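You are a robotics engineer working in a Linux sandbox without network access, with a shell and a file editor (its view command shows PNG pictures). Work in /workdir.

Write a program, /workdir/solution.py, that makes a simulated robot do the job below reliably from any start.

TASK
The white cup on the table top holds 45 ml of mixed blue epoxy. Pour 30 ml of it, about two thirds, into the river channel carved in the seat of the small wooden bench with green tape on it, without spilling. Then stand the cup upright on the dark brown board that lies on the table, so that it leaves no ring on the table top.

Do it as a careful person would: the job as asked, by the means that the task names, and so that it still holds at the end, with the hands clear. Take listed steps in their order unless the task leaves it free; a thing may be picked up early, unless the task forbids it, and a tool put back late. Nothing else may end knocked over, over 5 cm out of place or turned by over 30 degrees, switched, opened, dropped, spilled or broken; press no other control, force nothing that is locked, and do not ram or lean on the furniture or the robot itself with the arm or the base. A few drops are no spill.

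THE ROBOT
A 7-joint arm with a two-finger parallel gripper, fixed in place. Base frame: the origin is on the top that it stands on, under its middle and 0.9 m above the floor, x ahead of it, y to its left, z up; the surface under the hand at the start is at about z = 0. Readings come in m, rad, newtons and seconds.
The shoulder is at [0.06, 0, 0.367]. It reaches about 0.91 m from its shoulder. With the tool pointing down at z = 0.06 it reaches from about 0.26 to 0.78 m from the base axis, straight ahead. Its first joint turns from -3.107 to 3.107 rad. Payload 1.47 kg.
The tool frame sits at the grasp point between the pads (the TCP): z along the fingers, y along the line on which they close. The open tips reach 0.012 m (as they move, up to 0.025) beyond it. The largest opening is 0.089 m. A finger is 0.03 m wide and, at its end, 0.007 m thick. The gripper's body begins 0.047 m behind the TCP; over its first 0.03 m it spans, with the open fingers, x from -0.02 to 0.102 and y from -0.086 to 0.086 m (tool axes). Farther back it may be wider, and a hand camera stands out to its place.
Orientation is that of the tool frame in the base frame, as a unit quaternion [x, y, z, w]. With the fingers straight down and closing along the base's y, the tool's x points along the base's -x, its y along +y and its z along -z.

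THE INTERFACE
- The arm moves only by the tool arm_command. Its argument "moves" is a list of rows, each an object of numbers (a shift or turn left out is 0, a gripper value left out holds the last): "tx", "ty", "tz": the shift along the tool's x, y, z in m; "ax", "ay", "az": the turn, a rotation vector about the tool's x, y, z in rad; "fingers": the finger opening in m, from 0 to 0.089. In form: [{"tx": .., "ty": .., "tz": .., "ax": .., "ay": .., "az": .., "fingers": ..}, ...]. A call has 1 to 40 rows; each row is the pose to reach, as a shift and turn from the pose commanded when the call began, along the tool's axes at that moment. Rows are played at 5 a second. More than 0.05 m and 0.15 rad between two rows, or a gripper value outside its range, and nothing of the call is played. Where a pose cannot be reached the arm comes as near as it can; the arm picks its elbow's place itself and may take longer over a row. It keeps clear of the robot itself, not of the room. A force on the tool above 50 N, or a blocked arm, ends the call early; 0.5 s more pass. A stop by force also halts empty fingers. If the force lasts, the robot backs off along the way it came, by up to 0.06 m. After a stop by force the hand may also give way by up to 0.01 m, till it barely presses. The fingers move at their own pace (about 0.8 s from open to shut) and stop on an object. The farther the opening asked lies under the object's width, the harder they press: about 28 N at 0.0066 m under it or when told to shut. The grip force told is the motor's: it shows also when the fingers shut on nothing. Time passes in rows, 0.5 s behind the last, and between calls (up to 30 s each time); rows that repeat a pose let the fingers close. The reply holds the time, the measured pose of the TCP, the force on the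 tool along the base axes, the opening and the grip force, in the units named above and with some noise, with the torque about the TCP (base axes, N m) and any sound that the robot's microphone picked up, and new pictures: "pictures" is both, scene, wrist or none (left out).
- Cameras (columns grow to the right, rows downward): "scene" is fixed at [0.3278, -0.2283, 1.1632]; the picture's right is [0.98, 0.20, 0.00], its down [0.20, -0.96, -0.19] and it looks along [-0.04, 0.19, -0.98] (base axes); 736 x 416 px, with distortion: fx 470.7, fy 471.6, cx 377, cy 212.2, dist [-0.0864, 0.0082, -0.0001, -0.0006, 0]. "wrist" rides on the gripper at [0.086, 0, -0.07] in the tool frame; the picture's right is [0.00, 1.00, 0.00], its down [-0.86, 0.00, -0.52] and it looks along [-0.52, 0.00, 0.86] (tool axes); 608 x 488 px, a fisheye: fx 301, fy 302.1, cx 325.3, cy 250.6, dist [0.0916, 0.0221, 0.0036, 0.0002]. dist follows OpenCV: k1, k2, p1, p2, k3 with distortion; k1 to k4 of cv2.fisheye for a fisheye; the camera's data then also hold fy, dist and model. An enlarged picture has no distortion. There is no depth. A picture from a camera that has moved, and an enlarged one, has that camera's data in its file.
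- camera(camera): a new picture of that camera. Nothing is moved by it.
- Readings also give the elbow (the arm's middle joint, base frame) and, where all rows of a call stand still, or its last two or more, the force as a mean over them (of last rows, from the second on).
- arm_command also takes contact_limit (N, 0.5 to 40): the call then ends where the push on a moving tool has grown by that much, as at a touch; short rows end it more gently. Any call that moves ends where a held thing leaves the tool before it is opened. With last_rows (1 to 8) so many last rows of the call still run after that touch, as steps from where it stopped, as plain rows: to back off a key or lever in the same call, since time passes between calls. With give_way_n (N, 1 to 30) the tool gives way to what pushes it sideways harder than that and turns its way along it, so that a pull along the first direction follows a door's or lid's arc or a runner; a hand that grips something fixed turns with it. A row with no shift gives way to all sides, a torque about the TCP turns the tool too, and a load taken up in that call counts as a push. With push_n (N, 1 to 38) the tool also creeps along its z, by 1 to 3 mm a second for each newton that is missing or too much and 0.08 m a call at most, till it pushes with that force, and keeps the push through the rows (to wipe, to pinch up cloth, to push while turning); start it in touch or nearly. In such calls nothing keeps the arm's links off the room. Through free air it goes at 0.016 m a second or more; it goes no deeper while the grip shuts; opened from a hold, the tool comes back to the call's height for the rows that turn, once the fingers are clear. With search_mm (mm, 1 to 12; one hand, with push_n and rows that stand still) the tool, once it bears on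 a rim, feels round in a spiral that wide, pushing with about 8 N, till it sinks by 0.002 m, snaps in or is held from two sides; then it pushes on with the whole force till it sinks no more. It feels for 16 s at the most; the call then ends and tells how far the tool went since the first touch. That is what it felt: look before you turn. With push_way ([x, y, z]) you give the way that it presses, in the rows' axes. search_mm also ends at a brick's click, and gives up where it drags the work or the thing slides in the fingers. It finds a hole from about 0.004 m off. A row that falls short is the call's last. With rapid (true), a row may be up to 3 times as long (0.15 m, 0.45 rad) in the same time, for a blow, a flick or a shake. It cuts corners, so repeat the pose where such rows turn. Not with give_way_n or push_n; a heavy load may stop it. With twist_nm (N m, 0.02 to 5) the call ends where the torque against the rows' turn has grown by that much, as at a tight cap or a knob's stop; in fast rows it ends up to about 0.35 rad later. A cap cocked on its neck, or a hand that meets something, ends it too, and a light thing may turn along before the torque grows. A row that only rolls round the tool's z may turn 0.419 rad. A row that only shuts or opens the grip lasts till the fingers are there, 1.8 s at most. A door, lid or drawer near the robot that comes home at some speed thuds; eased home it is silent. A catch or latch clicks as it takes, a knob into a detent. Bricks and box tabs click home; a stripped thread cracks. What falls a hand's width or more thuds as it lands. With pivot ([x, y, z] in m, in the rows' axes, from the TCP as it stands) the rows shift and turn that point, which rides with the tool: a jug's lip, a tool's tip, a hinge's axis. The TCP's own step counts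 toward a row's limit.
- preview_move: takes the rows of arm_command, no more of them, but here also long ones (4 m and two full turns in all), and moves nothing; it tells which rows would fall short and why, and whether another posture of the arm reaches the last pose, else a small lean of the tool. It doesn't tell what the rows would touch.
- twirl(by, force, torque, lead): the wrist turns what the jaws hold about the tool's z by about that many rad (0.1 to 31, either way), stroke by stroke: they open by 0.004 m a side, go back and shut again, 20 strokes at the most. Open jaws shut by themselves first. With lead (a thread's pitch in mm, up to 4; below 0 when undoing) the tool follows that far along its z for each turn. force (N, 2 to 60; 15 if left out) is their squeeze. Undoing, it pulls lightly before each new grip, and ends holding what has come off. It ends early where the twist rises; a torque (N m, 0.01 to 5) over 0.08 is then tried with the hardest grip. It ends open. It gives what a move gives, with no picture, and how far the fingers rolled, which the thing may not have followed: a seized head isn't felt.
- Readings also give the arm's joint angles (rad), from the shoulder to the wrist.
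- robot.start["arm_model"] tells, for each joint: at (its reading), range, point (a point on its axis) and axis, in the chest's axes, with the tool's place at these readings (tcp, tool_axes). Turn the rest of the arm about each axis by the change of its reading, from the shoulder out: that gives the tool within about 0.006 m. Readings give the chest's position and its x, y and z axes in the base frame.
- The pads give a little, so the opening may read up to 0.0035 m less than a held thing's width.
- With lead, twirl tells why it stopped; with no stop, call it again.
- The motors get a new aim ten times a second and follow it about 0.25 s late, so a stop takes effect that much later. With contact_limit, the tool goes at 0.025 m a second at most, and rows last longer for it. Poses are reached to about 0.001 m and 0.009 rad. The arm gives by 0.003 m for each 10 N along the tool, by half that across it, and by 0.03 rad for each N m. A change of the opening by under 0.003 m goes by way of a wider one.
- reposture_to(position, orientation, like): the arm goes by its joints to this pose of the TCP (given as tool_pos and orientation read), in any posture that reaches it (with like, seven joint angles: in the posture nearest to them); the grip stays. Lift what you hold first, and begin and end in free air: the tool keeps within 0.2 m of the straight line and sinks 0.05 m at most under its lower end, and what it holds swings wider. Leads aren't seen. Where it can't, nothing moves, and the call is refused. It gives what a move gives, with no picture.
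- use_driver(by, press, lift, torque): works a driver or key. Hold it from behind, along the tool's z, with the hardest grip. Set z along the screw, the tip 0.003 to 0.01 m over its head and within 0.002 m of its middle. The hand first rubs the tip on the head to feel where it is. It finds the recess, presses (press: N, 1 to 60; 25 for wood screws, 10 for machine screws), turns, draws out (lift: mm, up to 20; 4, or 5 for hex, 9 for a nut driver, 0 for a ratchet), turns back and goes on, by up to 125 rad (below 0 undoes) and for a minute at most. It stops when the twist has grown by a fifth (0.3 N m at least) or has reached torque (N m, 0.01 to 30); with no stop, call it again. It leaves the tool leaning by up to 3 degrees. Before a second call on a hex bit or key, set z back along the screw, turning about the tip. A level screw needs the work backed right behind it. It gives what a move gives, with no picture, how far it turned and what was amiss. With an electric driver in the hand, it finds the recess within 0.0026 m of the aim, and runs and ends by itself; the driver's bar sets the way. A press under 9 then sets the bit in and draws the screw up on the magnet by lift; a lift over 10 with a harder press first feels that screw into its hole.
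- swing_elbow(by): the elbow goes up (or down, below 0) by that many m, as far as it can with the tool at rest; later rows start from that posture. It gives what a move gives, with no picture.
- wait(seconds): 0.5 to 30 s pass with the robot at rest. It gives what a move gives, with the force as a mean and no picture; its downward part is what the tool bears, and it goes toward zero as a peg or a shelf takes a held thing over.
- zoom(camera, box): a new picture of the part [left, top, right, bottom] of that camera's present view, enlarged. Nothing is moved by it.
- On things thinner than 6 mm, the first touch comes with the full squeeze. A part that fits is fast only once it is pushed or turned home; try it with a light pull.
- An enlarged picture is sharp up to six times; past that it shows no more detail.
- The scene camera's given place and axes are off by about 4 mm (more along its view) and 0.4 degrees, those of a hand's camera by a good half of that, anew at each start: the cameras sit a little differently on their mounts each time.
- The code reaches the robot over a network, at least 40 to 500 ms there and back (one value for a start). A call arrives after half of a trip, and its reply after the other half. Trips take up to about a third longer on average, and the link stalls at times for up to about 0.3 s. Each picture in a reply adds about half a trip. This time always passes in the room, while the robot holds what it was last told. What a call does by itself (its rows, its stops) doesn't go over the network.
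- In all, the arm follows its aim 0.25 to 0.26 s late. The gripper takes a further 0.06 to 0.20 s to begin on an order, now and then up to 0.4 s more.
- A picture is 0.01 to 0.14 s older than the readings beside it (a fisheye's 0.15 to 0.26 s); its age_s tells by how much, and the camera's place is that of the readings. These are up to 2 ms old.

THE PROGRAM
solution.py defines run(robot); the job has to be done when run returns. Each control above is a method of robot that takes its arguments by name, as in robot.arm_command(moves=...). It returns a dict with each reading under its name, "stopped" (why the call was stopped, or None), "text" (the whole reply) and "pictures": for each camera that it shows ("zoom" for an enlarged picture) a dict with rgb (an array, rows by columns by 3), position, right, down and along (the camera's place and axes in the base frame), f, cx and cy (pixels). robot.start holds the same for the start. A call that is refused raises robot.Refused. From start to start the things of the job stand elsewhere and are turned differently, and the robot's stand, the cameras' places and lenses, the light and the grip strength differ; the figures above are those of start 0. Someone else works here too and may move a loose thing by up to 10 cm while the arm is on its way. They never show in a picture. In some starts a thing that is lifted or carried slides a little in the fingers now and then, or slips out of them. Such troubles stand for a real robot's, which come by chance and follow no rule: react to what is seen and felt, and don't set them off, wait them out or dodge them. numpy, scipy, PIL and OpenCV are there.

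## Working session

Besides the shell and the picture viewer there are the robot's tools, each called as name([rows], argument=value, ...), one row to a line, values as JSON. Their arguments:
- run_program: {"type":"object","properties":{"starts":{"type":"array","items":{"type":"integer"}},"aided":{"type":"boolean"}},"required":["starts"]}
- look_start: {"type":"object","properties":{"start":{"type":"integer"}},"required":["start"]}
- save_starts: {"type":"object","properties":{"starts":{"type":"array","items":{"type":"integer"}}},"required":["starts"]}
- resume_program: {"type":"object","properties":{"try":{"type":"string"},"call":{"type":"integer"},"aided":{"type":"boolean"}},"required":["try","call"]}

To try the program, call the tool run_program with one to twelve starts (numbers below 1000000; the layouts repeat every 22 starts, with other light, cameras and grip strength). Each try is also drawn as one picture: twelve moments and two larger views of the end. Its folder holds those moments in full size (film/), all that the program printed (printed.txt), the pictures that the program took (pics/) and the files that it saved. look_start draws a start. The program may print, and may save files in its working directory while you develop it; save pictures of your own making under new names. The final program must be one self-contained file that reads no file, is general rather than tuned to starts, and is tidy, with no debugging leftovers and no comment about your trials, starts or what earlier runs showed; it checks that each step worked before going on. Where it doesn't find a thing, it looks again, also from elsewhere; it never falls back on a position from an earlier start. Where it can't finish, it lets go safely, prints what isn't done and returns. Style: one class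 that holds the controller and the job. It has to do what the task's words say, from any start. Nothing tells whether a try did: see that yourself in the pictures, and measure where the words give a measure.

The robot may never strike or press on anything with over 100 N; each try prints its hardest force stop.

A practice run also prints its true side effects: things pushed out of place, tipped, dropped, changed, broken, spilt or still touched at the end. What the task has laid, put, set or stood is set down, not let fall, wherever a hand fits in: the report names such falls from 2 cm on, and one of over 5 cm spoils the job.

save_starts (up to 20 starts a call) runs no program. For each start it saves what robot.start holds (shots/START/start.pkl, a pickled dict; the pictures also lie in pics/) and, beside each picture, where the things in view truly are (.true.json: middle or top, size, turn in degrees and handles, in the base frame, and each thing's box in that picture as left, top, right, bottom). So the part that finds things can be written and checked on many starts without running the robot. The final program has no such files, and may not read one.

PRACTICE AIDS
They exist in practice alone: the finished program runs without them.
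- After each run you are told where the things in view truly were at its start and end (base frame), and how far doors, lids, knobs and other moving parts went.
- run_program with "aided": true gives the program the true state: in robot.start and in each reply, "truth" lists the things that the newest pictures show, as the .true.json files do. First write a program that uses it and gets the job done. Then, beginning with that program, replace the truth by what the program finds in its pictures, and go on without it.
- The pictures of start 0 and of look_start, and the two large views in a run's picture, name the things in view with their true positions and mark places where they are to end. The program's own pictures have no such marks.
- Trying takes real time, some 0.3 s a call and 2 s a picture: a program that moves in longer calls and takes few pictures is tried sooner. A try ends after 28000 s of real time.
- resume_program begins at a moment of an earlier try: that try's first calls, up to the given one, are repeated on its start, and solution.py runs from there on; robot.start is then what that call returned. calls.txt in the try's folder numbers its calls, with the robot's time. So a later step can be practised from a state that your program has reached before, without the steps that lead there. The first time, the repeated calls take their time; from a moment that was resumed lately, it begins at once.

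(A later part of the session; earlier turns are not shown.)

```bash
cd /workdir && cat src/a_head.py src/b_geom.py src/c_fine.py
```

```text
"""Pour 30 ml of epoxy into the bench's river channel, then stand the cup on the dark board."""

from contextlib import suppress

import cv2
import numpy as np
from scipy import fft, ndimage
from scipy.optimize import least_squares
from scipy.spatial.transform import Rotation, Slerp

# Lengths are in m, angles in rad and volumes in ml. A place on the table is (x, y, yaw).
UP = np.array([0.0, 0.0, 1.0])
DEG = np.pi / 180

# The cup. Its frame has the origin under the middle of its foot and z along its axis.
CUP_HEIGHT, RIM_RADIUS, FOOT_RADIUS = 0.094, 0.0436, 0.028
RIDGE_DEPTH, RIDGE_RADIUS = 0.0332, 0.0363
FULL_ML, POUR_ML = 45.0, 30.0
# Height and radius of the epoxy's surface in the full cup, and how they change with each ml.
POOL_FULL, POOL_PER_ML = np.array([0.0209, 0.02969]), np.array([0.000417, 0.000063])
# Rings on the lip: how far inside and below its outer edge they lie. The third figure is a weight,
# positive for an edge and negative for a plain band.
RIM_TOP, RIM_WALL = (0.0007, 0.0003), (0.0044, 0.0032)
RIM_EDGES = ((0, 0, 0.5), (0.00154, 0.0015, 0.5), (0.00225, 0.00235, -0.4), (0.00296, 0.0032, 0.4),
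             (*RIM_WALL, -0.4))

# The bench and the board. Their frames have the origin in the middle and x along the length.
SEAT_HALF, SEAT_HEIGHT = np.array([0.148, 0.072]), 0.2
CHANNEL = np.array([(-0.126, -0.071), (-0.104, -0.041), (-0.076, -0.019), (-0.041, -0.003),
                    (-0.002, 0.007), (0.029, -0.004), (0.054, -0.028), (0.074, -0.051),
                    (0.089, -0.071)])
CHANNEL_HALF = 0.018
BOARD_HALF, BOARD_HEIGHT = np.array([0.177, 0.0365]), 0.019

# The grip: the fingers lie nearly level, and the tapered cup hangs between the pads' upper edges.
# It is soft and would crack, so it is only lightly squeezed. The grip is never changed in the air,
# as a small change of the opening goes by way of a wider one.
GRIP_HEIGHT = 0.071
GRIP_IN_TOOL = np.array([0.015, 0.0, 0.005])
PITCHES = np.array([16, 25, 35]) * DEG
OPEN, SHUT = 0.089, 0.076
# Empty fingers read a grip force (N) under this.
NO_FORCE = 0.35
# By what share the cup narrows between the pads, at these grip forces.
GRIP_FORCES, OVALS = (2.5, 8), (0.025, 0.062)
STANDOFF = 0.05
CARRY_HEIGHT = 0.255
CLEAR_HEIGHT = 0.355

# The pour: the tilt at which so many ml stay in the cup after a dwell of so many seconds.
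LEFT_ML = (6, 11, 15, 20, 26, 33, 45)
TILTS = np.array([83.6, 81.4, 79.9, 78.2, 75.9, 73.1, 68]) * DEG
DWELL = 8
# The cup is tipped over one finger, so that its weight does not twist it between the pads.
POUR_SIDE = 90 * DEG
AIM_TILT, DRIP_TILT, LAST_TILT = 45 * DEG, 55 * DEG, 83 * DEG
# The first pour aims a little short, as more can be added but none taken back.
SHORT_ML, TOLERANCE_ML = 0.4, 2.5

# The robot as rows of balls: (joint, from, to, radius), from the shoulder with all joints at zero.
LINKS = (
    (0, (0, 0, -0.22), (0, 0, 0), 0.06),
    (1, (0, 0.085, 0), (0, 0.085, 0.12), 0.05),
    (2, (0, 0, 0.13), (0.0525, 0, 0.293), 0.055),
    (2, (0.0525, -0.07, 0.293), (0.0525, -0.07, 0.293), 0.055),
    (3, (-0.025, -0.07, 0.37), (-0.025, -0.07, 0.37), 0.05),
    (3, (-0.025, 0, 0.37), (-0.025, 0, 0.48), 0.05),
    (4, (-0.025, -0.04, 0.53), (-0.025, -0.065, 0.58), 0.036),
    (5, (-0.025, -0.055, 0.6355), (-0.025, 0.012, 0.6355), 0.048),
    (5, (-0.063, 0, 0.63), (-0.063, 0, 0.63), 0.05),
    (5, (-0.101, 0, 0.625), (-0.101, 0, 0.72), 0.049),
)
# The outline of an open finger as the hand's camera sees it, in the tool frame.
FINGER_EDGE = np.array([(0.0144, 0.053, -0.019), (0.0144, 0.0521, 0.011), (0.0144, 0.0452, 0.0118),
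                        (-0.0146, 0.0444, 0.0113), (-0.0146, 0.0444, -0.019)])
# The hand as balls in the tool frame: (x, y, z, radius).
HAND = np.array([(0, 0, -0.08, 0.04), (0, 0, -0.12, 0.044), (0.086, 0, -0.075, 0.027),
                 (0.06, 0, -0.11, 0.025)]
                + [(0, side * y, z, r) for side in (-1, 1) for y, z, r in
                   ((0.046, 0.002, 0.017), (0.054, -0.025, 0.02), (0.066, -0.052, 0.022),
                    (0.05, -0.08, 0.022))])
CUP_BALLS = np.array([(0, 0, 0.034, 0.034), (0, 0, 0.066, 0.04)]
                     + [(r * np.cos(a), r * np.sin(a), z, 0.002)
                        for r, z in ((FOOT_RADIUS, 0.002), (RIM_RADIUS, CUP_HEIGHT))
                        for a in np.arange(8) * np.pi / 4])
CUP_OUTLINE = np.vstack([CUP_BALLS, (0, 0, CUP_HEIGHT, 0.037)])
# The robot's own stand: a plate (middle, half sizes, top) and a mast with a box on top.
PLATE = ((-0.012, 0.04, 0.0), (0.14, 0.172), 0.1)
MAST = (-0.107, 0.169)
STRAIGHT_ELBOW, WRIST_LENGTH, WRIST_REACH = 0.4, 0.247, 0.72

# The space over the table in which other things may lie, as a grid of cells.
ROOM_CORNER, ROOM_CELL, ROOM_SHAPE = np.array([-0.4, -1.0, 0.005]), 0.0125, (124, 161, 20)


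# ---------------------------------------------------------------- geometry

def wrap(angle):
    return (angle + np.pi) % (2 * np.pi) - np.pi


def heading(angle):
    """Level unit vectors at these angles from x."""
    angle = np.asarray(angle, float)
    return np.stack([np.cos(angle), np.sin(angle), np.zeros_like(angle)], -1)


def unit(vectors):
    return vectors / np.linalg.norm(vectors, axis=-1, keepdims=True)


def turn(vectors):
    """Rotation matrices of an array of rotation vectors."""
    vectors = np.asarray(vectors, float)
    return Rotation.from_rotvec(vectors.reshape(-1, 3)).as_matrix().reshape(*vectors.shape, 3)


def about_z(angle):
    return turn(np.asarray(angle, float)[..., None] * UP)


def rotate(matrices, vectors):
    return (matrices @ np.asarray(vectors)[..., None])[..., 0]


def on_thing(place, local, height):
    """Base frame points of points (x, y) in the frame of a thing at this place."""
    c, s = np.cos(place[2]), np.sin(place[2])
    x, y = np.asarray(local)[..., 0], np.asarray(local)[..., 1]
    return np.stack([place[0] + c * x - s * y, place[1] + s * x + c * y, height + 0 * x], -1)


def in_thing(place, points):
    """The x and y of base frame points in the frame of a thing at this place."""
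    c, s = np.cos(place[2]), np.sin(place[2])
    dx, dy = points[..., 0] - place[0], points[..., 1] - place[1]
    return c * dx + s * dy, c * dy - s * dx


def spacing(place, other):
    """How far apart two places are, seen from above; infinite if the first is unknown."""
    return np.inf if place is None else np.hypot(*(place - other)[:2])


def box_distance(points, place, half, top):
    """Signed distance from a box that stands on the table."""
    x, y = in_thing(place, points)
    out = np.stack([abs(x) - half[0], abs(y) - half[1], points[..., 2] - top])
    return np.sqrt((np.maximum(out, 0) ** 2).sum(0)) + np.minimum(out.max(0), 0)


def post_distance(points, middle, radius, bottom, top):
    """Signed distance from an upright cylinder."""
    side = np.hypot(points[..., 0] - middle[0], points[..., 1] - middle[1]) - radius
    end = np.maximum(points[..., 2] - top, bottom - points[..., 2])
    return np.hypot(np.maximum(side, 0), np.maximum(end, 0)) + np.minimum(np.maximum(side, end), 0)


def steps(reach, step):
    return np.arange(-round(reach / step), round(reach / step) + 1) * step


def grid(half, step):
    """Points (x, y) that cover a rectangle about the origin, as rows by columns by 2."""
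    return np.stack(np.meshgrid(steps(half[0], step), steps(half[1], step)), -1)


def ring(radius, height, count=48):
    return radius * heading(np.arange(count) * 2 * np.pi / count) + height * UP


def outline(half):
    """Points (x, y) round a rectangle about the origin, and the outward normal at each."""
    points, normals = [], []
    for normal in np.array([(1, 0), (0, 1), (-1, 0), (0, -1)]):
        along = abs(normal[::-1])
        points.append(normal * half + steps(half @ along - 0.006, 0.006)[:, None] * along)
        normals.append(normal + 0 * points[-1])
    return np.vstack(points), np.vstack(normals)


def pool_of(volume):
    """Height and radius of the epoxy's surface in the upright cup."""
    return POOL_FULL + POOL_PER_ML * (volume - FULL_ML)


def tilt_for(volume):
    """The tilt that leaves this much in the cup."""
    return np.interp(volume, LEFT_ML, TILTS)


def left_at(tilt):
    """How much stays in the cup at this tilt."""
    return np.interp(-tilt, -TILTS, LEFT_ML)


def along_channel(share):
    """Point and direction of the channel's middle line, at a share of its length."""
    run = np.r_[0, np.cumsum(np.linalg.norm(np.diff(CHANNEL, axis=0), axis=1))]

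    def point(s):
        return np.stack([np.interp(s, run / run[-1], column) for column in CHANNEL.T], -1)

    way = point(share + 0.04) - point(share - 0.04)
    return point(share), np.arctan2(way[..., 1], way[..., 0])


def along_board(board, point):
    """The spot for a cup, on the middle line of the board's top, that is nearest to a point."""
    return on_thing(board, (np.clip(in_thing(board, point)[0], -0.14, 0.14), 0), BOARD_HEIGHT)


def channel_distance(local):
    """Distance of points of the seat from the channel's middle line."""
    offsets, runs = local[..., None, :] - CHANNEL[:-1], np.diff(CHANNEL, axis=0)
    share = np.clip((offsets * runs).sum(-1) / (runs ** 2).sum(-1), 0, 1)
    return np.linalg.norm(offsets - share[..., None] * runs, axis=-1).min(-1)


def shortfall(value, enough):
    """0 where a margin is enough, rising to 1 where it is nil."""
    return np.maximum(1 - value / enough, 0) ** 2


# ---------------------------------------------------------------- the arm's kinematics

def link_frames(arm, joints):
    """For rows of joint angles: each link's rotation and shift, and the joints' axes and points."""
    rotation = np.broadcast_to(np.eye(3), (len(joints), 3, 3))
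    shift = np.zeros((len(joints), 3))
    frames, axes, points = [], [], []
    for axis, point, angle in zip(arm["axes"], arm["points"], joints.T):
        axes.append(rotation @ axis)
        points.append(rotation @ point + shift)
        cross = np.cross(np.eye(3), axis)
        angle = angle[:, None, None]
        rotation = rotation @ (np.eye(3) + np.sin(angle) * cross
                               + (1 - np.cos(angle)) * (cross @ cross))
        shift = points[-1] - rotation @ point
        frames.append((rotation, shift))
    return frames, np.stack(axes, 1), np.stack(points, 1)


def read_arm(start):
    """The arm's axes, tool and balls with all joints at zero, in the base frame."""
    model = start["arm_model"]
    axes = np.array(model["axis"])
    chest = np.array(start["chest position"])
    arm = {"axes": axes / np.linalg.norm(axes, axis=1, keepdims=True),
           "points": np.array(model["point"]) + chest}
    frames, axes, points = link_frames(arm, -np.array([model["at"]]))
    rotation, shift = frames[-1][0][0], frames[-1][1][0]
    tool = Rotation.from_matrix(np.array(model["tool_axes"]).T).as_matrix()
    balls = np.array([(joint, *(points[0, 0] + middle), radius) for joint, a, b, radius in LINKS
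                      for middle in np.linspace(a, b, 1 + int(np.ceil(
                          np.linalg.norm(np.subtract(a, b)) / 0.055)))])
    return {"axes": axes[0], "points": points[0], "limits": np.array(model["range"]),
            "tcp": rotation @ (model["tcp"] + chest) + shift, "tool": rotation @ tool,
            "owner": balls[:, 0].astype(int), "balls": balls[:, 1:]}


def step_toward(arm, joints, position, orientation, damping=1e-5):
    """The least joint motion toward tool poses, as the arm makes it, and the error before it."""
    frames, axes, points = link_frames(arm, joints)
    rotation, shift = frames[-1]
    tcp = rotation @ arm["tcp"] + shift
    off = orientation @ (rotation @ arm["tool"]).transpose(0, 2, 1)
    twist = np.stack([off[:, 2, 1] - off[:, 1, 2], off[:, 0, 2] - off[:, 2, 0],
                      off[:, 1, 0] - off[:, 0, 1]], 1) / 2
    angle = np.arctan2(np.linalg.norm(twist, axis=1), (np.trace(off, axis1=1, axis2=2) - 1) / 2)
    twist *= (angle / np.maximum(np.sin(angle), 1e-9))[:, None]
    error = np.concatenate([position - tcp, twist], 1)
    effect = np.concatenate([np.cross(axes, tcp[:, None] - points), axes], 2)
    normal = effect.transpose(0, 2, 1) @ effect + damping * np.eye(6)
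    motion = (effect @ np.linalg.solve(normal, error[..., None]))[..., 0]
    return np.clip(motion, -0.4, 0.4), np.linalg.norm(error[:, :3], axis=1) + 0.15 * angle


def body_balls(arm, joints, hand):
    """Middles of the links' balls, then of the hand's, for rows of joint angles; and the radii."""
    frames = link_frames(arm, joints)[0]
    in_zero = np.vstack([arm["balls"][:, :3], arm["tcp"] + hand[:, :3] @ arm["tool"].T])
    owner = np.r_[arm["owner"], np.full(len(hand), 6)]
    middles = [in_zero[owner == joint] @ rotation.transpose(0, 2, 1) + shift[:, None]
               for joint, (rotation, shift) in enumerate(frames)]
    return np.concatenate(middles, 1), np.r_[arm["balls"][:, 3], hand[:, 3]]


# ---------------------------------------------------------------- poses of the cup and the tool
# A hold is the tool's (position, orientation) in the cup's frame. A path is (positions,
# orientations), with one row for each candidate and one column for each step.

def hold_at(pitch):
    """The hold with the fingers pointing this far below level and the camera above the cup."""
    c, s = np.cos(pitch), np.sin(pitch)
    orientation = np.array([[s, 0, c], [0, -1, 0], [c, 0, -s]])
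    return GRIP_HEIGHT * UP - orientation @ GRIP_IN_TOOL, orientation


def lean_for(hold):
    """The turn about the cup's foot, as a vector, that keeps the wrist off the table."""
    return np.array([0, max(PITCHES[0] + np.arcsin(hold[1][2, 2]), 0), 0])


def tool_for(hold, foot, attitude):
    return foot + attitude @ hold[0], attitude @ hold[1]


def hand_with_cup(hold, balls=CUP_BALLS):
    return np.vstack([HAND, np.column_stack([(balls[:, :3] - hold[0]) @ hold[1], balls[:, 3]])])


def join(*paths):
    return tuple(np.concatenate(parts, 1) for parts in zip(*paths))


def backward(path):
    return path[0][:, ::-1], path[1][:, ::-1]


def lift_path(hold, foot, facing, heights):
    """The upright cup, at each of these heights over its foot's place."""
    feet = foot[:, None] * (1, 1, 0) + np.asarray(heights)[:, None] * UP
    return tool_for(hold, feet, about_z(facing[:, None] + 0 * feet[..., 0]))


def leave_path(hold, foot, facing):
    """The open hand, from round the standing cup, back along its fingers and then up."""
    position, orientation = tool_for(hold, foot, about_z(facing))
    back = position[:, None] - orientation[:, None, :, 2] * np.linspace(0, STANDOFF, 3)[:, None]
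    rise = np.linspace(0, 1, 6)[1:, None] * (CLEAR_HEIGHT - back[:, -1:, 2:]) * UP
    positions = np.concatenate([back, back[:, -1:] + rise], 1)
    return positions, np.repeat(orientation[:, None], positions.shape[1], 1)


def carry_path(hold, shoulder, foot, facing, to_foot, to_facing, lean=(0, 0, 0)):
    """The cup on an arc round the robot to each of some places, from upright to this lean."""
    share = np.linspace(0, 1, 15)[1:]

    def polar(point):
        x, y = point[..., 0] - shoulder[0], point[..., 1] - shoulder[1]
        return np.hypot(x, y), np.arctan2(y, x)

    def blend(a, b):
        return a + (b - a)[:, None] * share

    (radius, bearing), (to_radius, to_bearing) = polar(foot), polar(to_foot)
    bearings = blend(bearing, to_bearing)
    across = wrap(facing - bearing)
    facings = bearings + blend(across, across + wrap(to_facing - to_bearing - across))
    feet = (shoulder * (1, 1, 0) + blend(radius, to_radius)[..., None] * heading(bearings)
            + blend(foot[2], to_foot[:, 2])[..., None] * UP)
    return tool_for(hold, feet, about_z(facings) @ turn(share[:, None] * lean))


def tilt_path(hold, target, way, facing, tilts):
    """The cup tipped toward `way` by each tilt, its lip over the target and as low as is safe."""
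    tilts = np.asarray(tilts, float)
    attitude = (turn(heading(way + np.pi / 2)[:, None] * tilts[:, None])
                @ about_z(facing)[:, None])
    lip = RIM_RADIUS * heading(way - facing) + CUP_HEIGHT * UP
    balls = np.vstack([np.column_stack([hold[0] + HAND[:, :3] @ hold[1].T, HAND[:, 3]]), CUP_BALLS])
    lowest = (attitude[..., 2, :] @ balls[:, :3].T - balls[:, 3]).min(-1)
    gap = np.interp(tilts, (0, 50 * DEG), (CARRY_HEIGHT - SEAT_HEIGHT, 0.018))
    foot = target[:, None] - rotate(attitude, lip[:, None])
    foot[..., 2] = SEAT_HEIGHT + gap - lowest
    return tool_for(hold, foot, attitude)


# ---------------------------------------------------------------- fitting outlines

def best_mix(response, step, patterns, amounts):
    """The mix of patterns of offsets that collects most response across an outline.

    `response` has a row for each point of the outline and a column for each offset. Also gives
    each point's column for that mix. What the outline leaves open stays near zero.
    """
    mixes = np.stack(np.meshgrid(*amounts), -1).reshape(-1, len(amounts))
    middle, scores = response.shape[1] // 2, -100 * np.linalg.norm(mixes, axis=1)
    for row, pattern in zip(response, patterns / step):
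        scores += row.take(np.rint(mixes @ pattern).astype(int) + middle, mode="clip")
    mix = mixes[scores.argmax()]
    return mix, np.clip(np.rint(patterns @ mix / step).astype(int) + middle, 0, 2 * middle)


def fit_outline(view, place, points, normals, heights, respond):
    """Move a guessed place until an outline lies on its edges in the picture.

    Gives the place, and for each point of the outline whether it is in sight and on an edge.
    """
    step, lever = 0.0005, 0.15
    local = points[:, None] + normals[:, None] * steps(0.05, step)[:, None]
    rows = np.arange(len(points))
    for reach, cell in ((0.024, 0.002), (0.004, 0.0005)):
        across = on_thing(place, local, heights[:, None])
        seen = ndimage.minimum_filter1d(visible(view, across), 13)
        response = respond(sample(view, blur(view["log"], 0.6), across)) * seen
        turning = (points[:, 0] * normals[:, 1] - points[:, 1] * normals[:, 0]) / lever
        mix, columns = best_mix(ndimage.gaussian_filter1d(response, 0.7 * cell / step), step,
                                np.column_stack([normals, turning]),
                                (steps(reach, cell), steps(reach, cell), steps(0.7 * reach, cell)))
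        place = np.r_[on_thing(place, mix[:2], 0)[:2], place[2] + mix[2] / lever]
    return place, seen[rows, columns], ndimage.maximum_filter1d(response, 7)[rows, columns] > 0.45


def sides(profiles, width):
    """The mean of so many samples on the inner side of each offset, and on its outer side."""
    means = ndimage.uniform_filter1d(profiles, width, 1)
    return np.roll(means, width // 2 + 1, 1), np.roll(means, -(width // 2 + 1), 1)


def fit_bench(view, place, least):
    """The bench's place from the edges of its seat and channel; None unless so many points fit."""
    points, normals = outline(SEAT_HALF)
    count = len(points)
    line, run = along_channel(np.linspace(0.08, 0.92, 35))
    for side in (-1, 1):
        outward = heading(run + side * np.pi / 2)[:, :2]
        points = np.vstack([points, line + CHANNEL_HALF * outward])
        normals = np.vstack([normals, outward])

    def respond(log):
        inner, outer = sides(log[:count], 5)
        change = np.linalg.norm(inner - outer, axis=-1)
        seat = change / (change + 0.12) * ramp(inner[..., 0] - inner[..., 2], 0.12, 0.22)
        inner, outer = sides(log[count:], 13)
        paler = (outer - inner).mean(-1).clip(0)
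        channel = paler / (paler + 0.1) * ramp(outer[..., 0] - outer[..., 2], 0.12, 0.22)
        return np.vstack([seat, channel])

    heights = np.full(len(points), SEAT_HEIGHT)
    place, seen, found = fit_outline(view, place, points, normals, heights, respond)
    seat, channel = (found[part].sum() / max(seen[part].sum(), least / 2)
                     for part in (slice(count), slice(count, None)))
    return place if seat > 0.5 and channel > 0.7 and found.sum() >= least else None


def fit_board(view, place, least):
    """The board's place from its outline on the table or floor; None unless so many points fit."""
    points, normals = outline(BOARD_HALF)
    to_eye = rotate(about_z(-place[2]), view["position"] - on_thing(place, points, 0))
    heights = np.where((to_eye[:, :2] * normals).sum(1) > 0, 0.001, BOARD_HEIGHT)

    def respond(log):
        inner, outer = sides(log, 5)
        paler = (outer - inner)[..., 2].clip(0)
        inner, outer = sides(log[..., 0] - log[..., 2], 13)
        browner = (inner - outer).clip(0)
        edge = np.maximum(paler / (paler + 0.25), browner / (browner + 0.22))
        return edge * ramp(browner, 0.04, 0.14)

    place, seen, found = fit_outline(view, place, points, normals, heights, respond)
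    return place if found.sum() >= max(0.65 * seen.sum(), least) else None


def camera_error(view, position, orientation):
    """A score, and how far off its given place the open fingers show the hand's camera to be."""
    points, normals = [], []
    for side in (-1, 1):
        corners = position + FINGER_EDGE * (1, side, 1) @ orientation.T
        for begin, end in zip(corners, corners[1:]):
            points.append(np.linspace(begin, end, 11)[1:-1])
            normals.append(side * np.cross(points[-1] - view["position"], end - begin))
    points, normals = np.vstack(points), unit(np.vstack(normals))
    light, step, error = blur(view["log"], 0.7).max(-1), 0.0001, np.zeros(3)
    for reach, cell in ((0.012, 0.001), (0.0016, 0.0002)):
        across = (points - error)[:, None] + normals[:, None] * steps(0.018, step)[:, None]
        inner, outer = sides(sample(view, light, across), 9)
        paler = (outer - inner).clip(0)
        response = paler / (paler + 0.7) * (1 - ramp(inner, np.log(60), np.log(110)))
        mix, columns = best_mix(ndimage.gaussian_filter1d(response, 0.7 * cell / step), step,
                                -normals, [steps(reach, cell)] * 3)
        error = error + mix
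    return response[np.arange(len(points)), columns].mean(), error @ orientation


def trace_ring(view, middle, attitude, radius, reach, slack, respond):
    """Lines of sight to a nearly round edge, within reach of a middle and slack of a radius."""
    angles = np.arange(120) * 3 * DEG
    ways = heading(angles) @ attitude.T
    patterns = np.stack([np.cos(angles), np.sin(angles), 1 + 0 * angles, np.cos(2 * angles)], 1)
    step = 0.0001
    offsets = steps(min(reach + 1.5 * slack + 0.01, 0.9 * radius), step)
    for shift, cell, widen in ((reach, 0.0008, 3), (0.0012, 0.0003, 1)):
        across = middle + ways[:, None] * (radius + offsets)[:, None]
        response = respond(across)
        mix, columns = best_mix(ndimage.gaussian_filter1d(response, widen), step, patterns, (
            steps(shift, cell), steps(shift, cell), steps(slack, cell), steps(slack / 2, cell)))
        middle = middle + attitude[:, :2] @ mix[:2]
    near = np.where(abs(np.arange(len(offsets)) - columns[:, None]) <= 7, response, 0)
    rows = np.flatnonzero(near.max(1) > 0.4)
    return unit(across[rows, near[rows].argmax(1)] - view["position"])


def trace_pool(view, middle, attitude, radius, reach, slack):
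    """Lines of sight to the edge of the epoxy, where blue gives way to the paler wall."""
    log = blur(view["log"], 0.7)

    def respond(across):
        red, _, blue = np.moveaxis(sample(view, log, across), -1, 0)
        rise = ndimage.gaussian_filter1d(ndimage.grey_opening(red, (1, 15)), 1.2, order=1).clip(0)
        blueness = ndimage.maximum_filter1d(blue - red, 13)
        return (rise / (rise + 0.05) * ramp(np.roll(blueness, 8, 1), 0.4, 0.6)
                * (1 - ramp(np.roll(blueness, -11, 1), 0.5, 0.7)))

    return trace_ring(view, middle, attitude, radius, reach, slack, respond)


def trace_rim(view, middle, attitude, reach, slack):
    """Lines of sight to the rim's outer edge, known by the white, stepped lip just inside it."""
    log = blur(view["log"], 0.8)

    def respond(across):
        profiles = sample(view, log, across)
        slope = abs(ndimage.gaussian_filter1d(profiles, 1.5, 1, order=1)).mean(-1)
        edges, (rows, columns) = slope / (slope + 0.01), np.indices(slope.shape)
        outward, sights = across[:, 1] - across[:, 0], across - view["position"]
        step = np.linalg.norm(outward[0])
        slant = (sights * outward[:, None] / step).sum(-1) / -(sights @ attitude[:, 2])

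        def inside(values, inset, depth):
            shifted = np.rint(columns - (inset + depth * slant) / step).astype(int)
            return values[rows, shifted.clip(0, columns.max())]

        darker = inside(profiles, *RIM_WALL)[..., 2] - inside(profiles, *RIM_TOP).min(-1)
        return (sum(weight * inside(edges, inset, depth) for inset, depth, weight in RIM_EDGES)
                - 0.5 * ramp(darker, 0.5, 1.1))

    return trace_ring(view, middle, attitude, RIM_RADIUS, reach, slack, respond)


def trace_ridge(view, mouth, attitude):
    """Lines of sight to the ridge inside the cup, which shows as a pale line beside a dark one."""
    light, middle = blur(view["log"], 0.6).mean(-1), mouth - RIDGE_DEPTH * attitude[:, 2]
    sights = middle + ring(RIDGE_RADIUS, 0, 120) @ attitude.T - view["position"]
    in_sight = through_mouth(view["position"], sights, mouth, attitude, 0.011)

    def respond(across):
        profiles = ndimage.gaussian_filter1d(sample(view, light, across), 0.7, 0, mode="wrap")
        crest = abs(ndimage.gaussian_filter1d(profiles, 6, order=3, truncate=5))
        return crest / (crest + 0.00005) * in_sight[:, None]

    return trace_ring(view, middle, attitude, RIDGE_RADIUS, 0.005, 0.002, respond)


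def on_plane(eye, sights, point, normal):
    """Where lines of sight meet a plane, from that point of it."""
    return eye - point + sights * ((point - eye) @ normal / (sights @ normal))[:, None]


def settle(misfit, guess, scale, scatter):
    """The values that make most misfits small against the scatter, and which misfits then are."""
    for loss in ("soft_l1", "cauchy"):
        guess = least_squares(misfit, guess, loss=loss, f_scale=scatter, x_scale=scale, gtol=None).x
    return guess, abs(misfit(guess)) < 2.5 * scatter


def fit_circle(eye, sights, middle, radius, least):
    """The shift that lays a level circle on lines of sight; None unless so many of them fit."""
    def misfit(shift):
        return off_circle(eye, sights, middle + np.r_[shift, 0], np.eye(3), radius, 0)

    if len(sights) < least:
        return None
    shift, close = settle(misfit, np.zeros(2), 0.001, 0.0008)
    return np.r_[shift, 0] if close.sum() >= least else None


def through_mouth(eye, sights, mouth, attitude, margin):
    """Which lines of sight pass into the cup, by this margin inside its rim."""
    crossings = on_plane(eye, sights, mouth, attitude[:, 2])
    return np.linalg.norm(crossings, axis=1) < RIM_RADIUS - margin


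def off_circle(eye, sights, middle, attitude, radius, oval):
    """How far lines of sight miss a circle round the cup, which is narrower along y by `oval`."""
    flat = on_plane(eye, sights, middle, attitude[:, 2]) @ attitude
    return np.hypot(flat[:, 0], flat[:, 1] / (1 - oval)) - radius


def fit_cup(view, foot, attitude, oval):
    """How many points of the rim fit, and the cup's foot and attitude near a guessed pose.

    The rim alone gives a first pose, from which the faint ridge can be told.
    """
    def misfit(x):
        turned = attitude @ turn(np.r_[x[3:], 0])
        inner = mouth + x[:3] - RIDGE_DEPTH * turned[:, 2]
        return np.r_[off_circle(eye, rim, mouth + x[:3], turned, RIM_RADIUS, oval),
                     0.5 * off_circle(eye, ridge, inner, turned, RIDGE_RADIUS, oval)]

    eye, mouth, ridge = view["position"], foot + CUP_HEIGHT * attitude[:, 2], np.zeros((0, 3))
    for reach, slack, with_ridge in ((0.012, 0.007, False), (0.003, 0.003, False),
                                     (0.002, 0.003, True)):
        rim = trace_rim(view, mouth, attitude, reach, slack)
        if len(rim) < 40:
            return 0, foot, attitude
        if with_ridge:
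            ridge = trace_ridge(view, mouth, attitude)
        x, close = settle(misfit, np.zeros(5), (0.001, 0.001, 0.001, 0.003, 0.003), 0.00025)
        if abs(x[3:]).max() > 0.35:
            return 0, foot, attitude
        mouth, attitude = mouth + x[:3], attitude @ turn(np.r_[x[3:], 0])
    return close[:len(rim)].sum(), mouth - CUP_HEIGHT * attitude[:, 2], attitude


def track_cup(view, foot, attitude, oval):
    """The cup's foot and attitude, where it was or slid toward the finger tips; None if unclear."""
    best = (65, None, None)
    for slide in ((0, 0, 0), (0.01, 0, -0.003), (0.018, 0, -0.009), (-0.008, 0, 0), (0, 0, -0.015),
                  (0, 0, -0.03)):
        best = max(best, fit_cup(view, foot + attitude @ slide, attitude, oval), key=score_of)
        if best[0] > 100:
            break
    return None if best[1] is None else best[1:]


def fit_pool(view, foot, attitude, oval, volume):
    """The content of the upright cup from the epoxy's seeming size, and how many points fit."""
    def misfit(x):
        level, radius = pool_of(x[2])
        middle = foot + attitude @ np.r_[x[:2], level]
        return off_circle(eye, sights, middle, attitude, radius, oval)

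    eye, mouth = view["position"], foot + CUP_HEIGHT * attitude[:, 2]
    level, radius = pool_of(volume)
    sights = trace_pool(view, foot + level * attitude[:, 2], attitude, radius, 0.008, 0.006)
    sights = sights[through_mouth(eye, sights, mouth, attitude, 0.0045)]
    if len(sights) < 20:
        return volume, 0
    x, close = settle(misfit, np.r_[0, 0, volume], (0.001, 0.001, 3), 0.00015)
    return x[2], close.sum()
```

```bash
cd /workdir && cat src/d_class.py && cat dev/h1.py dev/x13.py
```

```text
# ---------------------------------------------------------------- the controller and the job

class EpoxyJob:
    """Moves the arm, looks, plans and does the job.

    A step that fails raises RuntimeError and is tried again; a thing that can't be found from
    anywhere raises LookupError and ends the job.
    """

    def __init__(self, robot):
        self.robot = robot
        self.arm = read_arm(robot.start)
        self.read(robot.start)
        self.cup = self.bench = self.board = None
        self.lost, self.doubted = {"cup", "bench", "board"}, {}
        self.seen_full, self.seen_free = np.zeros((2, *ROOM_SHAPE), bool)
        self.clutter = np.ones(ROOM_SHAPE)
        self.wrist_fit, self.scene_shift = (0.2, np.zeros(3)), np.zeros(3)
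        self.opening, self.hold = OPEN, None
        self.rejected = []
        self.volume = FULL_ML
        self.poured = self.on_board = False

    # ------------------------------------------------------------ moving

    def read(self, reply):
        self.reply = reply
        self.position = np.array(reply["tool_pos"], float)
        self.orientation = Rotation.from_quat(reply["orientation"]).as_matrix()
        self.joints = np.array(reply["joint angles"], float)

    def play(self, positions, orientations, **options):
        """One call that passes through these poses, a row for each."""
        shifts = (positions - self.position) @ self.orientation
        turns = Rotation.from_matrix(self.orientation.T @ orientations).as_rotvec()
        rows = [dict(zip(("tx", "ty", "tz", "ax", "ay", "az"), map(float, row)))
                for row in np.hstack([shifts, turns])]
        self.read(self.robot.arm_command(moves=rows, **options))
        return self.reply["stopped"]

    def try_move(self, path, stride=0.035, swing=0.1, **options):
        """Follow a path with eased starts and stops. Gives the reason if it ends early."""
        positions = np.vstack([self.position, np.reshape(path[0], (-1, 3))])
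        turns = Rotation.from_matrix([self.orientation, *np.reshape(path[1], (-1, 3, 3))])
        lengths = np.maximum(np.linalg.norm(np.diff(positions, axis=0), axis=1) / stride,
                             (turns[:-1].inv() * turns[1:]).magnitude() / swing)
        run = np.r_[0, np.cumsum(lengths + 1e-6)]
        ends = np.linspace(0, run[-1], 1 + int(np.ceil(run[-1] / 36)))
        for begin, end in zip(ends, ends[1:]):
            count = int(np.ceil(end - begin)) + 3
            pace = np.minimum(np.minimum(np.arange(count), np.arange(count)[::-1]) + 1, 3)
            at = np.minimum(begin + (end - begin) * np.cumsum(pace) / pace.sum(), end)
            stopped = self.play(np.stack([np.interp(at, run, axis) for axis in positions.T], 1),
                                Slerp(run, turns)(at).as_matrix(), **options)
            if stopped:
                return stopped
        if np.linalg.norm(self.position - positions[-1]) > 0.015:
            return "it fell short of its goal"
        return None

    def move(self, path, **options):
        """Follow a path to its end, going on after a stop for a cup that slid but is still held."""
        positions, orientations = np.reshape(path[0], (-1, 3)), np.reshape(path[1], (-1, 3, 3))
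        for _ in range(4):
            stopped = self.try_move((positions, orientations), **options)
            self.check_grip()
            if not stopped:
                return
            if "left the tool" not in stopped:
                break
            reached = np.argmin(
                np.linalg.norm(positions - self.position, axis=1)
                + 0.1 * np.linalg.norm(orientations - self.orientation, axis=(1, 2)))
            positions, orientations = positions[reached:], orientations[reached:]
        raise RuntimeError(f"the arm stopped: {stopped}")

    def pause(self, seconds):
        self.read(self.robot.wait(seconds=seconds))

    def grip(self, opening):
        """Set the fingers, and see that they have come to rest."""
        self.opening = opening
        self.read(self.robot.arm_command(moves=[{"fingers": opening}] * 5))
        for _ in range(5):
            gap = self.reply["finger_gap"]
            self.pause(0.5)
            if abs(self.reply["finger_gap"] - gap) < 0.00015:
                return

    def gripping(self):
        """Whether the fingers press on something. A low reading is checked, as it may be noise."""
        for _ in range(3):
            if self.reply["grip_force"] > NO_FORCE:
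                return True
            self.pause(0.5)
        return False

    def check_grip(self):
        """Make sure that the cup is still held: by feel or, if the grip is slack, by sight."""
        if self.hold is None or self.gripping():
            return
        before = self.hold[0]
        with suppress(RuntimeError):
            self.gauge_cup()
            if np.linalg.norm(self.hold[0] - before) < 0.025:
                return
        self.hold = None
        raise RuntimeError("the cup is not in the fingers")

    def cup_pose(self):
        """Foot and attitude of the cup in the hand."""
        attitude = self.orientation @ self.hold[1].T
        return self.position - attitude @ self.hold[0], attitude

    def carrying(self):
        """Foot and facing of the upright cup in the hand."""
        foot, attitude = self.cup_pose()
        return foot, np.arctan2(-attitude[0, 1], attitude[1, 1])

    def hand(self):
        return HAND if self.hold is None else hand_with_cup(self.hold)

    # ------------------------------------------------------------ looking

    def look(self, camera, box=None):
        """A view from this camera, or an enlarged part of it."""
        if box is None:
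            picture = self.robot.camera(camera=camera)["pictures"][camera]
        else:
            picture = self.robot.zoom(camera=camera, box=box)["pictures"]["zoom"]
        hand = HAND if self.hold is None else hand_with_cup(self.hold, CUP_OUTLINE)
        middles, radii = body_balls(self.arm, self.joints[None], hand)
        view = make_view(picture, middles[0], radii)
        if camera == "scene":
            view["position"] += self.scene_shift
        else:
            if box is None and self.hold is None and self.opening == OPEN:
                fit = camera_error(view, self.position, self.orientation)
                self.wrist_fit = max(self.wrist_fit, fit, key=score_of)
            view["position"] += self.orientation @ self.wrist_fit[1]
        return view

    def look_closer(self, view, points):
        box = box_round(view, points)
        if box is None:
            raise RuntimeError("the cup is out of the hand camera's sight")
        return self.look("wrist", box)

    def support(self, point):
        """The height of what lies under a point: the seat, the board or the table top."""
        for place, half, top in ((self.bench, SEAT_HALF, SEAT_HEIGHT),
                                 (self.board, BOARD_HALF, BOARD_HEIGHT)):
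            if place is not None and box_distance(point, place, half, 1) < 0:
                return top
        return 0.0

    def find(self, name, view):
        """The place of the bench, the board or the standing cup in a view, or None."""
        if name == "cup":
            spots = [spot_cup(view, self.volume, base) for base in (0.0, BOARD_HEIGHT, SEAT_HEIGHT)]
            spots = [(score, foot) for score, foot in spots
                     if foot is not None and abs(foot[2] - self.support(foot)) < 0.001]
            return max(spots, key=score_of, default=(0, None))[1]
        spot, fit = (spot_bench, fit_bench) if name == "bench" else (spot_board, fit_board)
        for guess in (spot(view), getattr(self, name)):
            place = None if guess is None else fit(view, guess, 70)
            if place is not None:
                return place
        return None

    def look_round(self, *names):
        """Bring these things' places and the clutter up to date, as far as they show from here."""
        views = [self.look("scene"), self.look("wrist")]
        for name in sorted(names):
            place, near = (self.find(name, view) for view in views)
            if place is None or name == "cup" and near is not None:
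                place = near
            elif name == "board" and spacing(near, place) < 0.03:
                # The hand's camera is the truer one, so the scene camera is drawn toward it.
                shift = 0.6 * (near - place) * (1, 1, 0)
                place, self.scene_shift = place + shift, self.scene_shift + shift
            if place is not None:
                setattr(self, name, place)
                self.lost.discard(name)
        self.map_clutter(views)

    def map_clutter(self, views):
        """A cell counts as full where it seemed so in some view, and no view saw through it."""
        cells = ROOM_CORNER + ROOM_CELL * np.moveaxis(np.indices(ROOM_SHAPE), 0, -1)
        flat = cells.reshape(ROOM_SHAPE[0], -1, 3)
        for view in views:
            seen = visible(view, flat).reshape(ROOM_SHAPE)
            heights = sample(view, clutter_heights(view, self.board), flat).reshape(ROOM_SHAPE)
            self.seen_full |= seen & (heights > cells[..., 2])
            self.seen_free |= seen & (heights <= cells[..., 2])
        if self.hold is None and self.cup is not None:
            self.seen_free |= post_distance(cells, self.cup, RIM_RADIUS + 0.005, 0, 1) < 0
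        full = self.seen_full & ~self.seen_free
        if full.any():
            self.clutter = ndimage.distance_transform_edt(~full) * ROOM_CELL

    def survey(self, *names):
        """Look for these things, and swing the arm round to look again while any is missing."""
        self.look_round(*names)
        shoulder = self.arm["points"][0] * (1, 1, 0)
        for bearing in (0.8, 0.0, -0.8, -1.5, 1.5):
            missing = self.lost.intersection(names)
            if not missing:
                return
            reach = self.position - shoulder
            turns = about_z(np.linspace(0, bearing - np.arctan2(reach[1], reach[0]), 12))
            path = (shoulder + turns @ reach)[None], (turns @ self.orientation)[None]
            if np.isfinite(self.follow(self.joints, path, self.hand())[1][0]):
                self.move(path)
                self.look_round(*missing)
        if self.lost.intersection(names):
            raise LookupError("found no " + " and no ".join(sorted(self.lost.intersection(names))))

    def centre_cup(self):
        """The standing cup's place, from the edge of its epoxy or else from its rim."""
        view = self.look("wrist")
        foot = self.find("cup", view)
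        if foot is not None:
            level, radius = pool_of(self.volume)
            close = self.look_closer(view, foot + ring(radius + 0.015, level))
            sights = trace_pool(close, foot + level * UP, np.eye(3), radius, 0.012, 0.001)
            shift = fit_circle(close["position"], sights, foot + level * UP, radius, 40)
        if foot is None or shift is None:
            foot = self.cup
            sights = trace_rim(view, foot + CUP_HEIGHT * UP, np.eye(3), 0.012, 0.003)
            shift = fit_circle(view["position"], sights, foot + CUP_HEIGHT * UP, RIM_RADIUS, 60)
        if shift is None:
            raise RuntimeError("the cup does not show where it stood")
        return foot + shift

    def oval(self):
        """By what share the fingers narrow the cup."""
        if self.opening == OPEN:
            return 0
        return np.interp(self.reply["grip_force"], GRIP_FORCES, OVALS)

    def gauge_cup(self):
        """Measure how the cup sits in the hand. Gives the view."""
        for _ in range(2):
            view = self.look("wrist")
            pose = track_cup(view, *self.cup_pose(), self.oval())
            if pose is not None:
                foot, attitude = pose
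                self.hold = (self.position - foot) @ attitude, attitude.T @ self.orientation
                return view
        raise RuntimeError("the cup does not show clearly between the fingers")

    def look_past_cup(self):
        """A view from the hand, which also brings the hold up to date if the cup shows clearly."""
        try:
            return self.gauge_cup()
        except RuntimeError:
            return self.look("wrist")

    def recheck(self, name, view):
        """The bench's or the board's place anew, from what shows of it round the cup and the hand.

        Where too little shows to measure the place, a few edges must at least confirm it.
        """
        fit, enough = (fit_bench, 36) if name == "bench" else (fit_board, 14)
        known, confirmed = getattr(self, name), False
        for camera, least in (("wrist", enough), ("scene", 1.8 * enough)):
            view = view if camera == "wrist" else self.look(camera)
            if self.hold is None:
                view = make_view(view, self.cup + CUP_OUTLINE[:, :3], CUP_OUTLINE[:, 3])
            place = fit(view, known, least)
            if place is not None:
                setattr(self, name, place)
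                return
            confirmed |= spacing(fit(view, known, 14), known) < 0.012
        if not confirmed:
            self.doubt(name)

    def doubt(self, name):
        """A thing that does not show is sought again; found at the same place, it was hidden."""
        before, self.doubted[name] = self.doubted.get(name), getattr(self, name)
        if spacing(before, getattr(self, name)) > 0.02:
            self.lost.add(name)
            raise RuntimeError(f"the {name} does not show where it was")


# ---- development hooks
import pickle, time, traceback
SAY = open('say.txt', 'w') if __name__ != 'solution' or __import__('os').getcwd() != '/workdir' else None


class Spy:
    loud = True

    def __init__(self, robot):
        self.robot, self.start, self.Refused, self.truth, self.n, self.t = robot, robot.start, robot.Refused, {}, 0, 0
        self.log, self.gap, self.name = open('log.txt', 'w'), 1, 'start'
        self.note(robot.start)

    def note(self, r):
        for t in r.get('truth') or []:
            self.truth[t['name']] = t
        self.t = r.get('time_s', self.t)
        for l in r.get('text', '').split('\n'):
            if 'heard' in l: print('   !!', self.n, l)
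        if 'finger_gap' in r:
            if self.log: self.log.write(f"{self.n} {self.t} {self.name} gap {r['finger_gap']} f {r['grip_force']} pos {r['tool_pos']} F {r['ft_force']} {[(t['centre'], t['tilt']) for t in r.get('truth') or [] if 'cup' in t['name']]}\n"); self.log.flush()
            if self.loud and 0.05 < r['finger_gap'] < self.gap - 0.00055 < 0.08 and self.name != 'grip': print('   !! slide', self.n, self.t, self.gap, r['finger_gap'], r['grip_force'])
            self.gap = r['finger_gap']
        if self.loud and r.get('stopped') and 'as much as was asked' not in r['stopped']: print('   !! stopped', self.n, r['stopped'][:60])

    def __getattr__(self, name):
        def call(**k):
            self.n += 1; self.name = 'grip' if 'fingers' in k.get('moves', [{}])[0] else name
            r = getattr(self.robot, name)(**k)
            self.note(r)
            return r
        return call


def _err(j):
    T = j.robot.truth; o = ''
    def e(p, t, per):
        d = rotate(about_z(-t[2]), np.r_[(p - t)[:2], 0]) * 1000
        return f"{d[0]:.1f} {d[1]:.1f} {wrap(per * (p[2] - t[2])) / per / DEG:.1f}"
    if 'mixing cup' in T:
        t = T['mixing cup']
        if j.hold is not None:
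            f, a = j.cup_pose(); o += f" held {np.round((f + a[:, 2] * .047 - t['centre']) * 1000, 1)} tilt {np.degrees(np.arccos(min(a[2, 2], 1))):.1f}/{t['tilt']}"
        elif j.cup is not None:
            o += f" cup {np.round((j.cup + UP * .047 - t['centre']) * 1000, 1)}"
    if 'model bench' in T and j.bench is not None:
        t = T['model bench']; o += ' bench ' + e(j.bench, np.r_[t['centre'][:2], t['yaw'] * DEG], 1)
    if 'walnut offcut' in T and j.board is not None:
        t = T['walnut offcut']; o += ' board ' + e(j.board, np.r_[t['centre'][:2], (t['yaw'] + 90) * DEG], 2)
    return o


POOLS = []; _fit_pool = fit_pool
def fit_pool(*a):
    r = _fit_pool(*a); POOLS.append((round(float(r[0]), 1), int(r[1]))); return r


class Dev(EpoxyJob):
    def say(self, what):
        print(f"[{self.robot.n:3d} {self.robot.t:6.1f}] {what} | gap {self.reply['finger_gap']} f {self.reply['grip_force']} |{_err(self)}", file=SAY, flush=True)

    def look(self, camera, box=None):
        v = super().look(camera, box)
        pickle.dump({'view': {k: x for k, x in v.items() if k not in ('log', 'clear')}, 'pos': self.position, 'R': self.orientation, 'q': self.joints,
                     'hold': self.hold, 'bench': self.bench, 'board': self.board, 'cup': self.cup, 'volume': self.volume, 'truth': dict(self.robot.truth), 'force': self.reply['grip_force'], 'camera': camera, 'box': box},
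                    open(f'v{self.robot.n:03d}.pkl', 'wb'))
        return v

    def look_round(self, *n):
        super().look_round(*n); self.say(f'look_round {n} lost {self.lost} cam {self.wrist_fit[0]:.2f} {np.round(self.wrist_fit[1] * 1000, 1)}')

    def go_above_cup(self):
        p = super().go_above_cup()
        self.say(f"above total {p['total']:.2f} cost {p['cost']:.2f} pitch {p['pitch'] / DEG:.0f} facing {p['facing'] / DEG:.0f} dq {np.round(self.joints - p['above'], 2)}"); return p

    def centre_cup(self):
        old = self.cup; self.cup = c = super().centre_cup(); self.say('centre_cup'); self.cup = old; return c

    def gauge_cup(self):
        try:
            r = super().gauge_cup()
        except RuntimeError:
            print('   !! unclear', self.robot.n); self.say('unclear'); raise
        self.say(f"gauge hold {np.round(self.hold[0] * 1000, 1)} up {np.round(self.hold[1][2], 3)}"); return r

    def grip(self, opening):
        g = self.reply['finger_gap'], self.reply['grip_force']
        super().grip(opening); self.say(f'grip {opening:.4f}')
        if opening < SHUT: print('   !! tighten', self.robot.n, g, f'{opening:.4f}', self.reply['finger_gap'], self.reply['grip_force'])

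    def recheck(self, name, view):
        n = self.robot.n; old = getattr(self, name)
        super().recheck(name, view); self.say(f"recheck {name} {'wrist' if n == self.robot.n else 'hidden' if old is getattr(self, name) else 'scene'}")

    def measure_content(self):
        v = self.volume
        super().measure_content(); self.say(f'VOLUME {v:.1f} -> {self.volume:.1f}')
        print(f'   volume law {v:.1f} -> {self.volume:.1f} reading {POOLS[-1:]}'); POOLS.clear()

    def go_over_bench(self):
        o = super().go_over_bench()
        self.say(f"over cost {o['cost']:.2f} share {o['share']} side {(o['way'] - o['facing']) / DEG:.0f} dq {np.round(self.joints - o['upright'], 2)}"); return o

    def tilt(self, option, start, end, swing):
        super().tilt(option, start, end, swing)
        if swing < 0.01: self.say(f'tilt {end / DEG:.1f}')

    def set_down(self, spot):
        self.say(f'set_down {np.round(spot, 4)}'); super().set_down(spot); self.say('down')

    def right_cup(self):
        print('   at', [f'{f.name}:{f.lineno}' for f in traceback.extract_tb(__import__('sys').exc_info()[2])]); super().right_cup(); self.say('recovered')


def run(robot):
    j = Dev(Spy(robot)); j.run(); j.say('end')


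def free_level(view, foot):
    level, radius = pool_of(15)
    s = trace_pool(view, foot + level * UP, np.eye(3), radius, 0.008, 0.006)
    face = np.arctan2(view['right'][1], view['right'][0]) + np.pi / 2
    def mis(x):
        l, r = pool_of(x[2]); return off_circle(view['position'], s, foot + np.r_[x[:2], l], about_z(face), r, x[3])
    x, c = settle(mis, np.r_[0, 0, 15, 0], (0.001, 0.001, 3, 0.01), 0.00015)
    return f'{x[2]:.1f} oval {x[3]:.3f} ({c.sum()})'


class Level(Dev):
    def level(self, guess):
        home = self.position, self.orientation
        facing = np.arctan2(self.orientation[1, 2], self.orientation[0, 2])
        R = about_z(facing) @ hold_at(52 * DEG)[1]
        p = self.cup + 0.26 * UP - R @ (0.086, 0, -0.07)
        sh = np.linspace(0, 1, 8)
        path = home[0] + sh[:, None] * (p - home[0]), Slerp([0, 1], Rotation.from_matrix([home[1], R]))(sh).as_matrix()
        if not np.isfinite(self.follow(self.joints, (path[0][None], path[1][None]), HAND, self.cup)[1][0]):
            return None
        self.try_move(path); self.pause(0.5)
        view = self.look('wrist')
        close = self.look_closer(view, self.cup + ring(0.04, pool_of(guess)[0]))
        r = free_level(close, self.cup)
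        self.try_move((path[0][::-1], path[1][::-1]))
        return r

    def close_on_cup(self, hold, facing):
        super().close_on_cup(hold, facing)

    def stand_cup(self):
        super().stand_cup()
        print('LEVEL', self.level(self.volume), f'own {self.volume:.1f}')


def run(robot):
    j = Level(Spy(robot)); j.run(); j.say('end')
```

```bash
cd /workdir && cat runs/048_start134/calls.txt | cut -c1-200 | head -120; ls runs/048_start134 runs/048_start134/pics; python3 dev/t52.py runs/048_start134
```

```text
1 0.1 s camera
2 0.4 s camera
3 10.8 s reposture_to
4 11.0 s camera
5 11.3 s camera
6 18.7 s arm_command
7 18.9 s camera
8 19.5 s zoom
9 27.5 s arm_command
10 27.7 s camera
11 30.0 s arm_command
12 32.1 s arm_command
13 33.2 s wait
14 35.3 s arm_command
15 38.2 s arm_command
16 38.3 s camera
17 39.5 s camera
18 39.8 s camera
19 48.4 s arm_command
20 48.6 s camera
21 48.9 s camera
22 51.9 s camera
23 55.9 s arm_command
24 56.1 s camera
25 59.7 s arm_command
26 60.9 s wait
27 61.1 s camera
28 68.1 s arm_command
29 74.2 s arm_command
30 75.9 s wait
31 76.0 s camera
32 82.9 s arm_command
33 91.6 s wait
34 91.8 s camera
35 97.2 s arm_command
36 99.3 s wait
37 103.2 s arm_command
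38 105.9 s wait
39 106.1 s camera
40 108.2 s arm_command
41 110.8 s wait
42 111.0 s camera
43 111.9 s zoom
44 112.3 s camera
45 116.1 s arm_command
46 116.3 s camera
47 122.5 s arm_command
48 123.7 s wait
49 123.9 s camera
50 131.6 s arm_command
51 133.2 s wait
52 133.4 s camera
53 138.8 s arm_command
54 147.5 s wait
55 147.7 s camera
56 153.8 s arm_command
57 156.0 s wait
58 159.7 s arm_command
59 162.3 s wait
60 162.5 s camera
61 163.2 s zoom
62 163.6 s camera
63 163.9 s camera
64 170.2 s arm_command
65 170.3 s camera
66 170.6 s camera
67 174.6 s arm_command
68 174.8 s camera
69 175.6 s camera
70 177.3 s arm_command
71 177.4 s camera
72 178.1 s camera
73 179.9 s arm_command
74 182.6 s arm_command
75 182.7 s camera
76 185.2 s arm_command
77 186.4 s wait
78 188.9 s arm_command
79 190.8 s arm_command
80 190.9 s camera
81 191.5 s zoom
82 191.8 s camera
83 194.3 s arm_command
runs/048_start134:
calls.txt
film
film.png
pics
printed.txt
solution.py

runs/048_start134/pics:
000_scene.json
000_scene.png
000_wrist.json
000_wrist.png
001_scene.json
001_scene.png
002_wrist.json
002_wrist.png
005_scene.json
005_scene.png
006_wrist.json
006_wrist.png
009_wrist.json
009_wrist.png
010_zoom.json
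010_zoom.png
013_wrist.json
013_wrist.png
020_wrist.json
020_wrist.png
022_scene.json
022_scene.png
023_wrist.json
023_wrist.png
026_scene.json
026_scene.png
027_wrist.json
027_wrist.png
028_wrist.json
028_wrist.png
031_wrist.json
031_wrist.png
034_wrist.json
034_wrist.png
041_wrist.json
041_wrist.png
046_wrist.json
046_wrist.png
053_wrist.json
053_wrist.png
057_wrist.json
057_wrist.png
058_zoom.json
058_zoom.png
059_wrist.json
059_wrist.png
061_wrist.json
061_wrist.png
065_wrist.json
065_wrist.png
069_wrist.json
069_wrist.png
074_wrist.json
074_wrist.png
080_wrist.json
080_wrist.png
081_zoom.json
081_zoom.png
082_scene.json
082_scene.png
083_wrist.json
083_wrist.png
085_scene.json
085_scene.png
086_wrist.json
086_wrist.png
088_wrist.json
088_wrist.png
089_scene.json
089_scene.png
091_wrist.json
091_wrist.png
092_scene.json
092_scene.png
095_wrist.json
095_wrist.png
101_wrist.json
101_wrist.png
102_zoom.json
102_zoom.png
103_wrist.json
103_wrist.png
048_start134 13:0.3(+0.2) 20:0.5(+0.5) 23:0.5(+0.5) 27:0.4(+0.4) 28:0.4(+0.5) 31:42.9(+2.4) 34:64.5(+2.4) 41:77.3(+2.4) 46:80.3(+2.1) 53:- 57:- 59:- 61:45.5(+3.1) 65:72.6(+2.5) 69:77.6(+5.2) 74:79.6(+6.0) 80:- 83:- 86:- 88:- 91:- 95:- 101:- 103:0.5(+3.7)
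```

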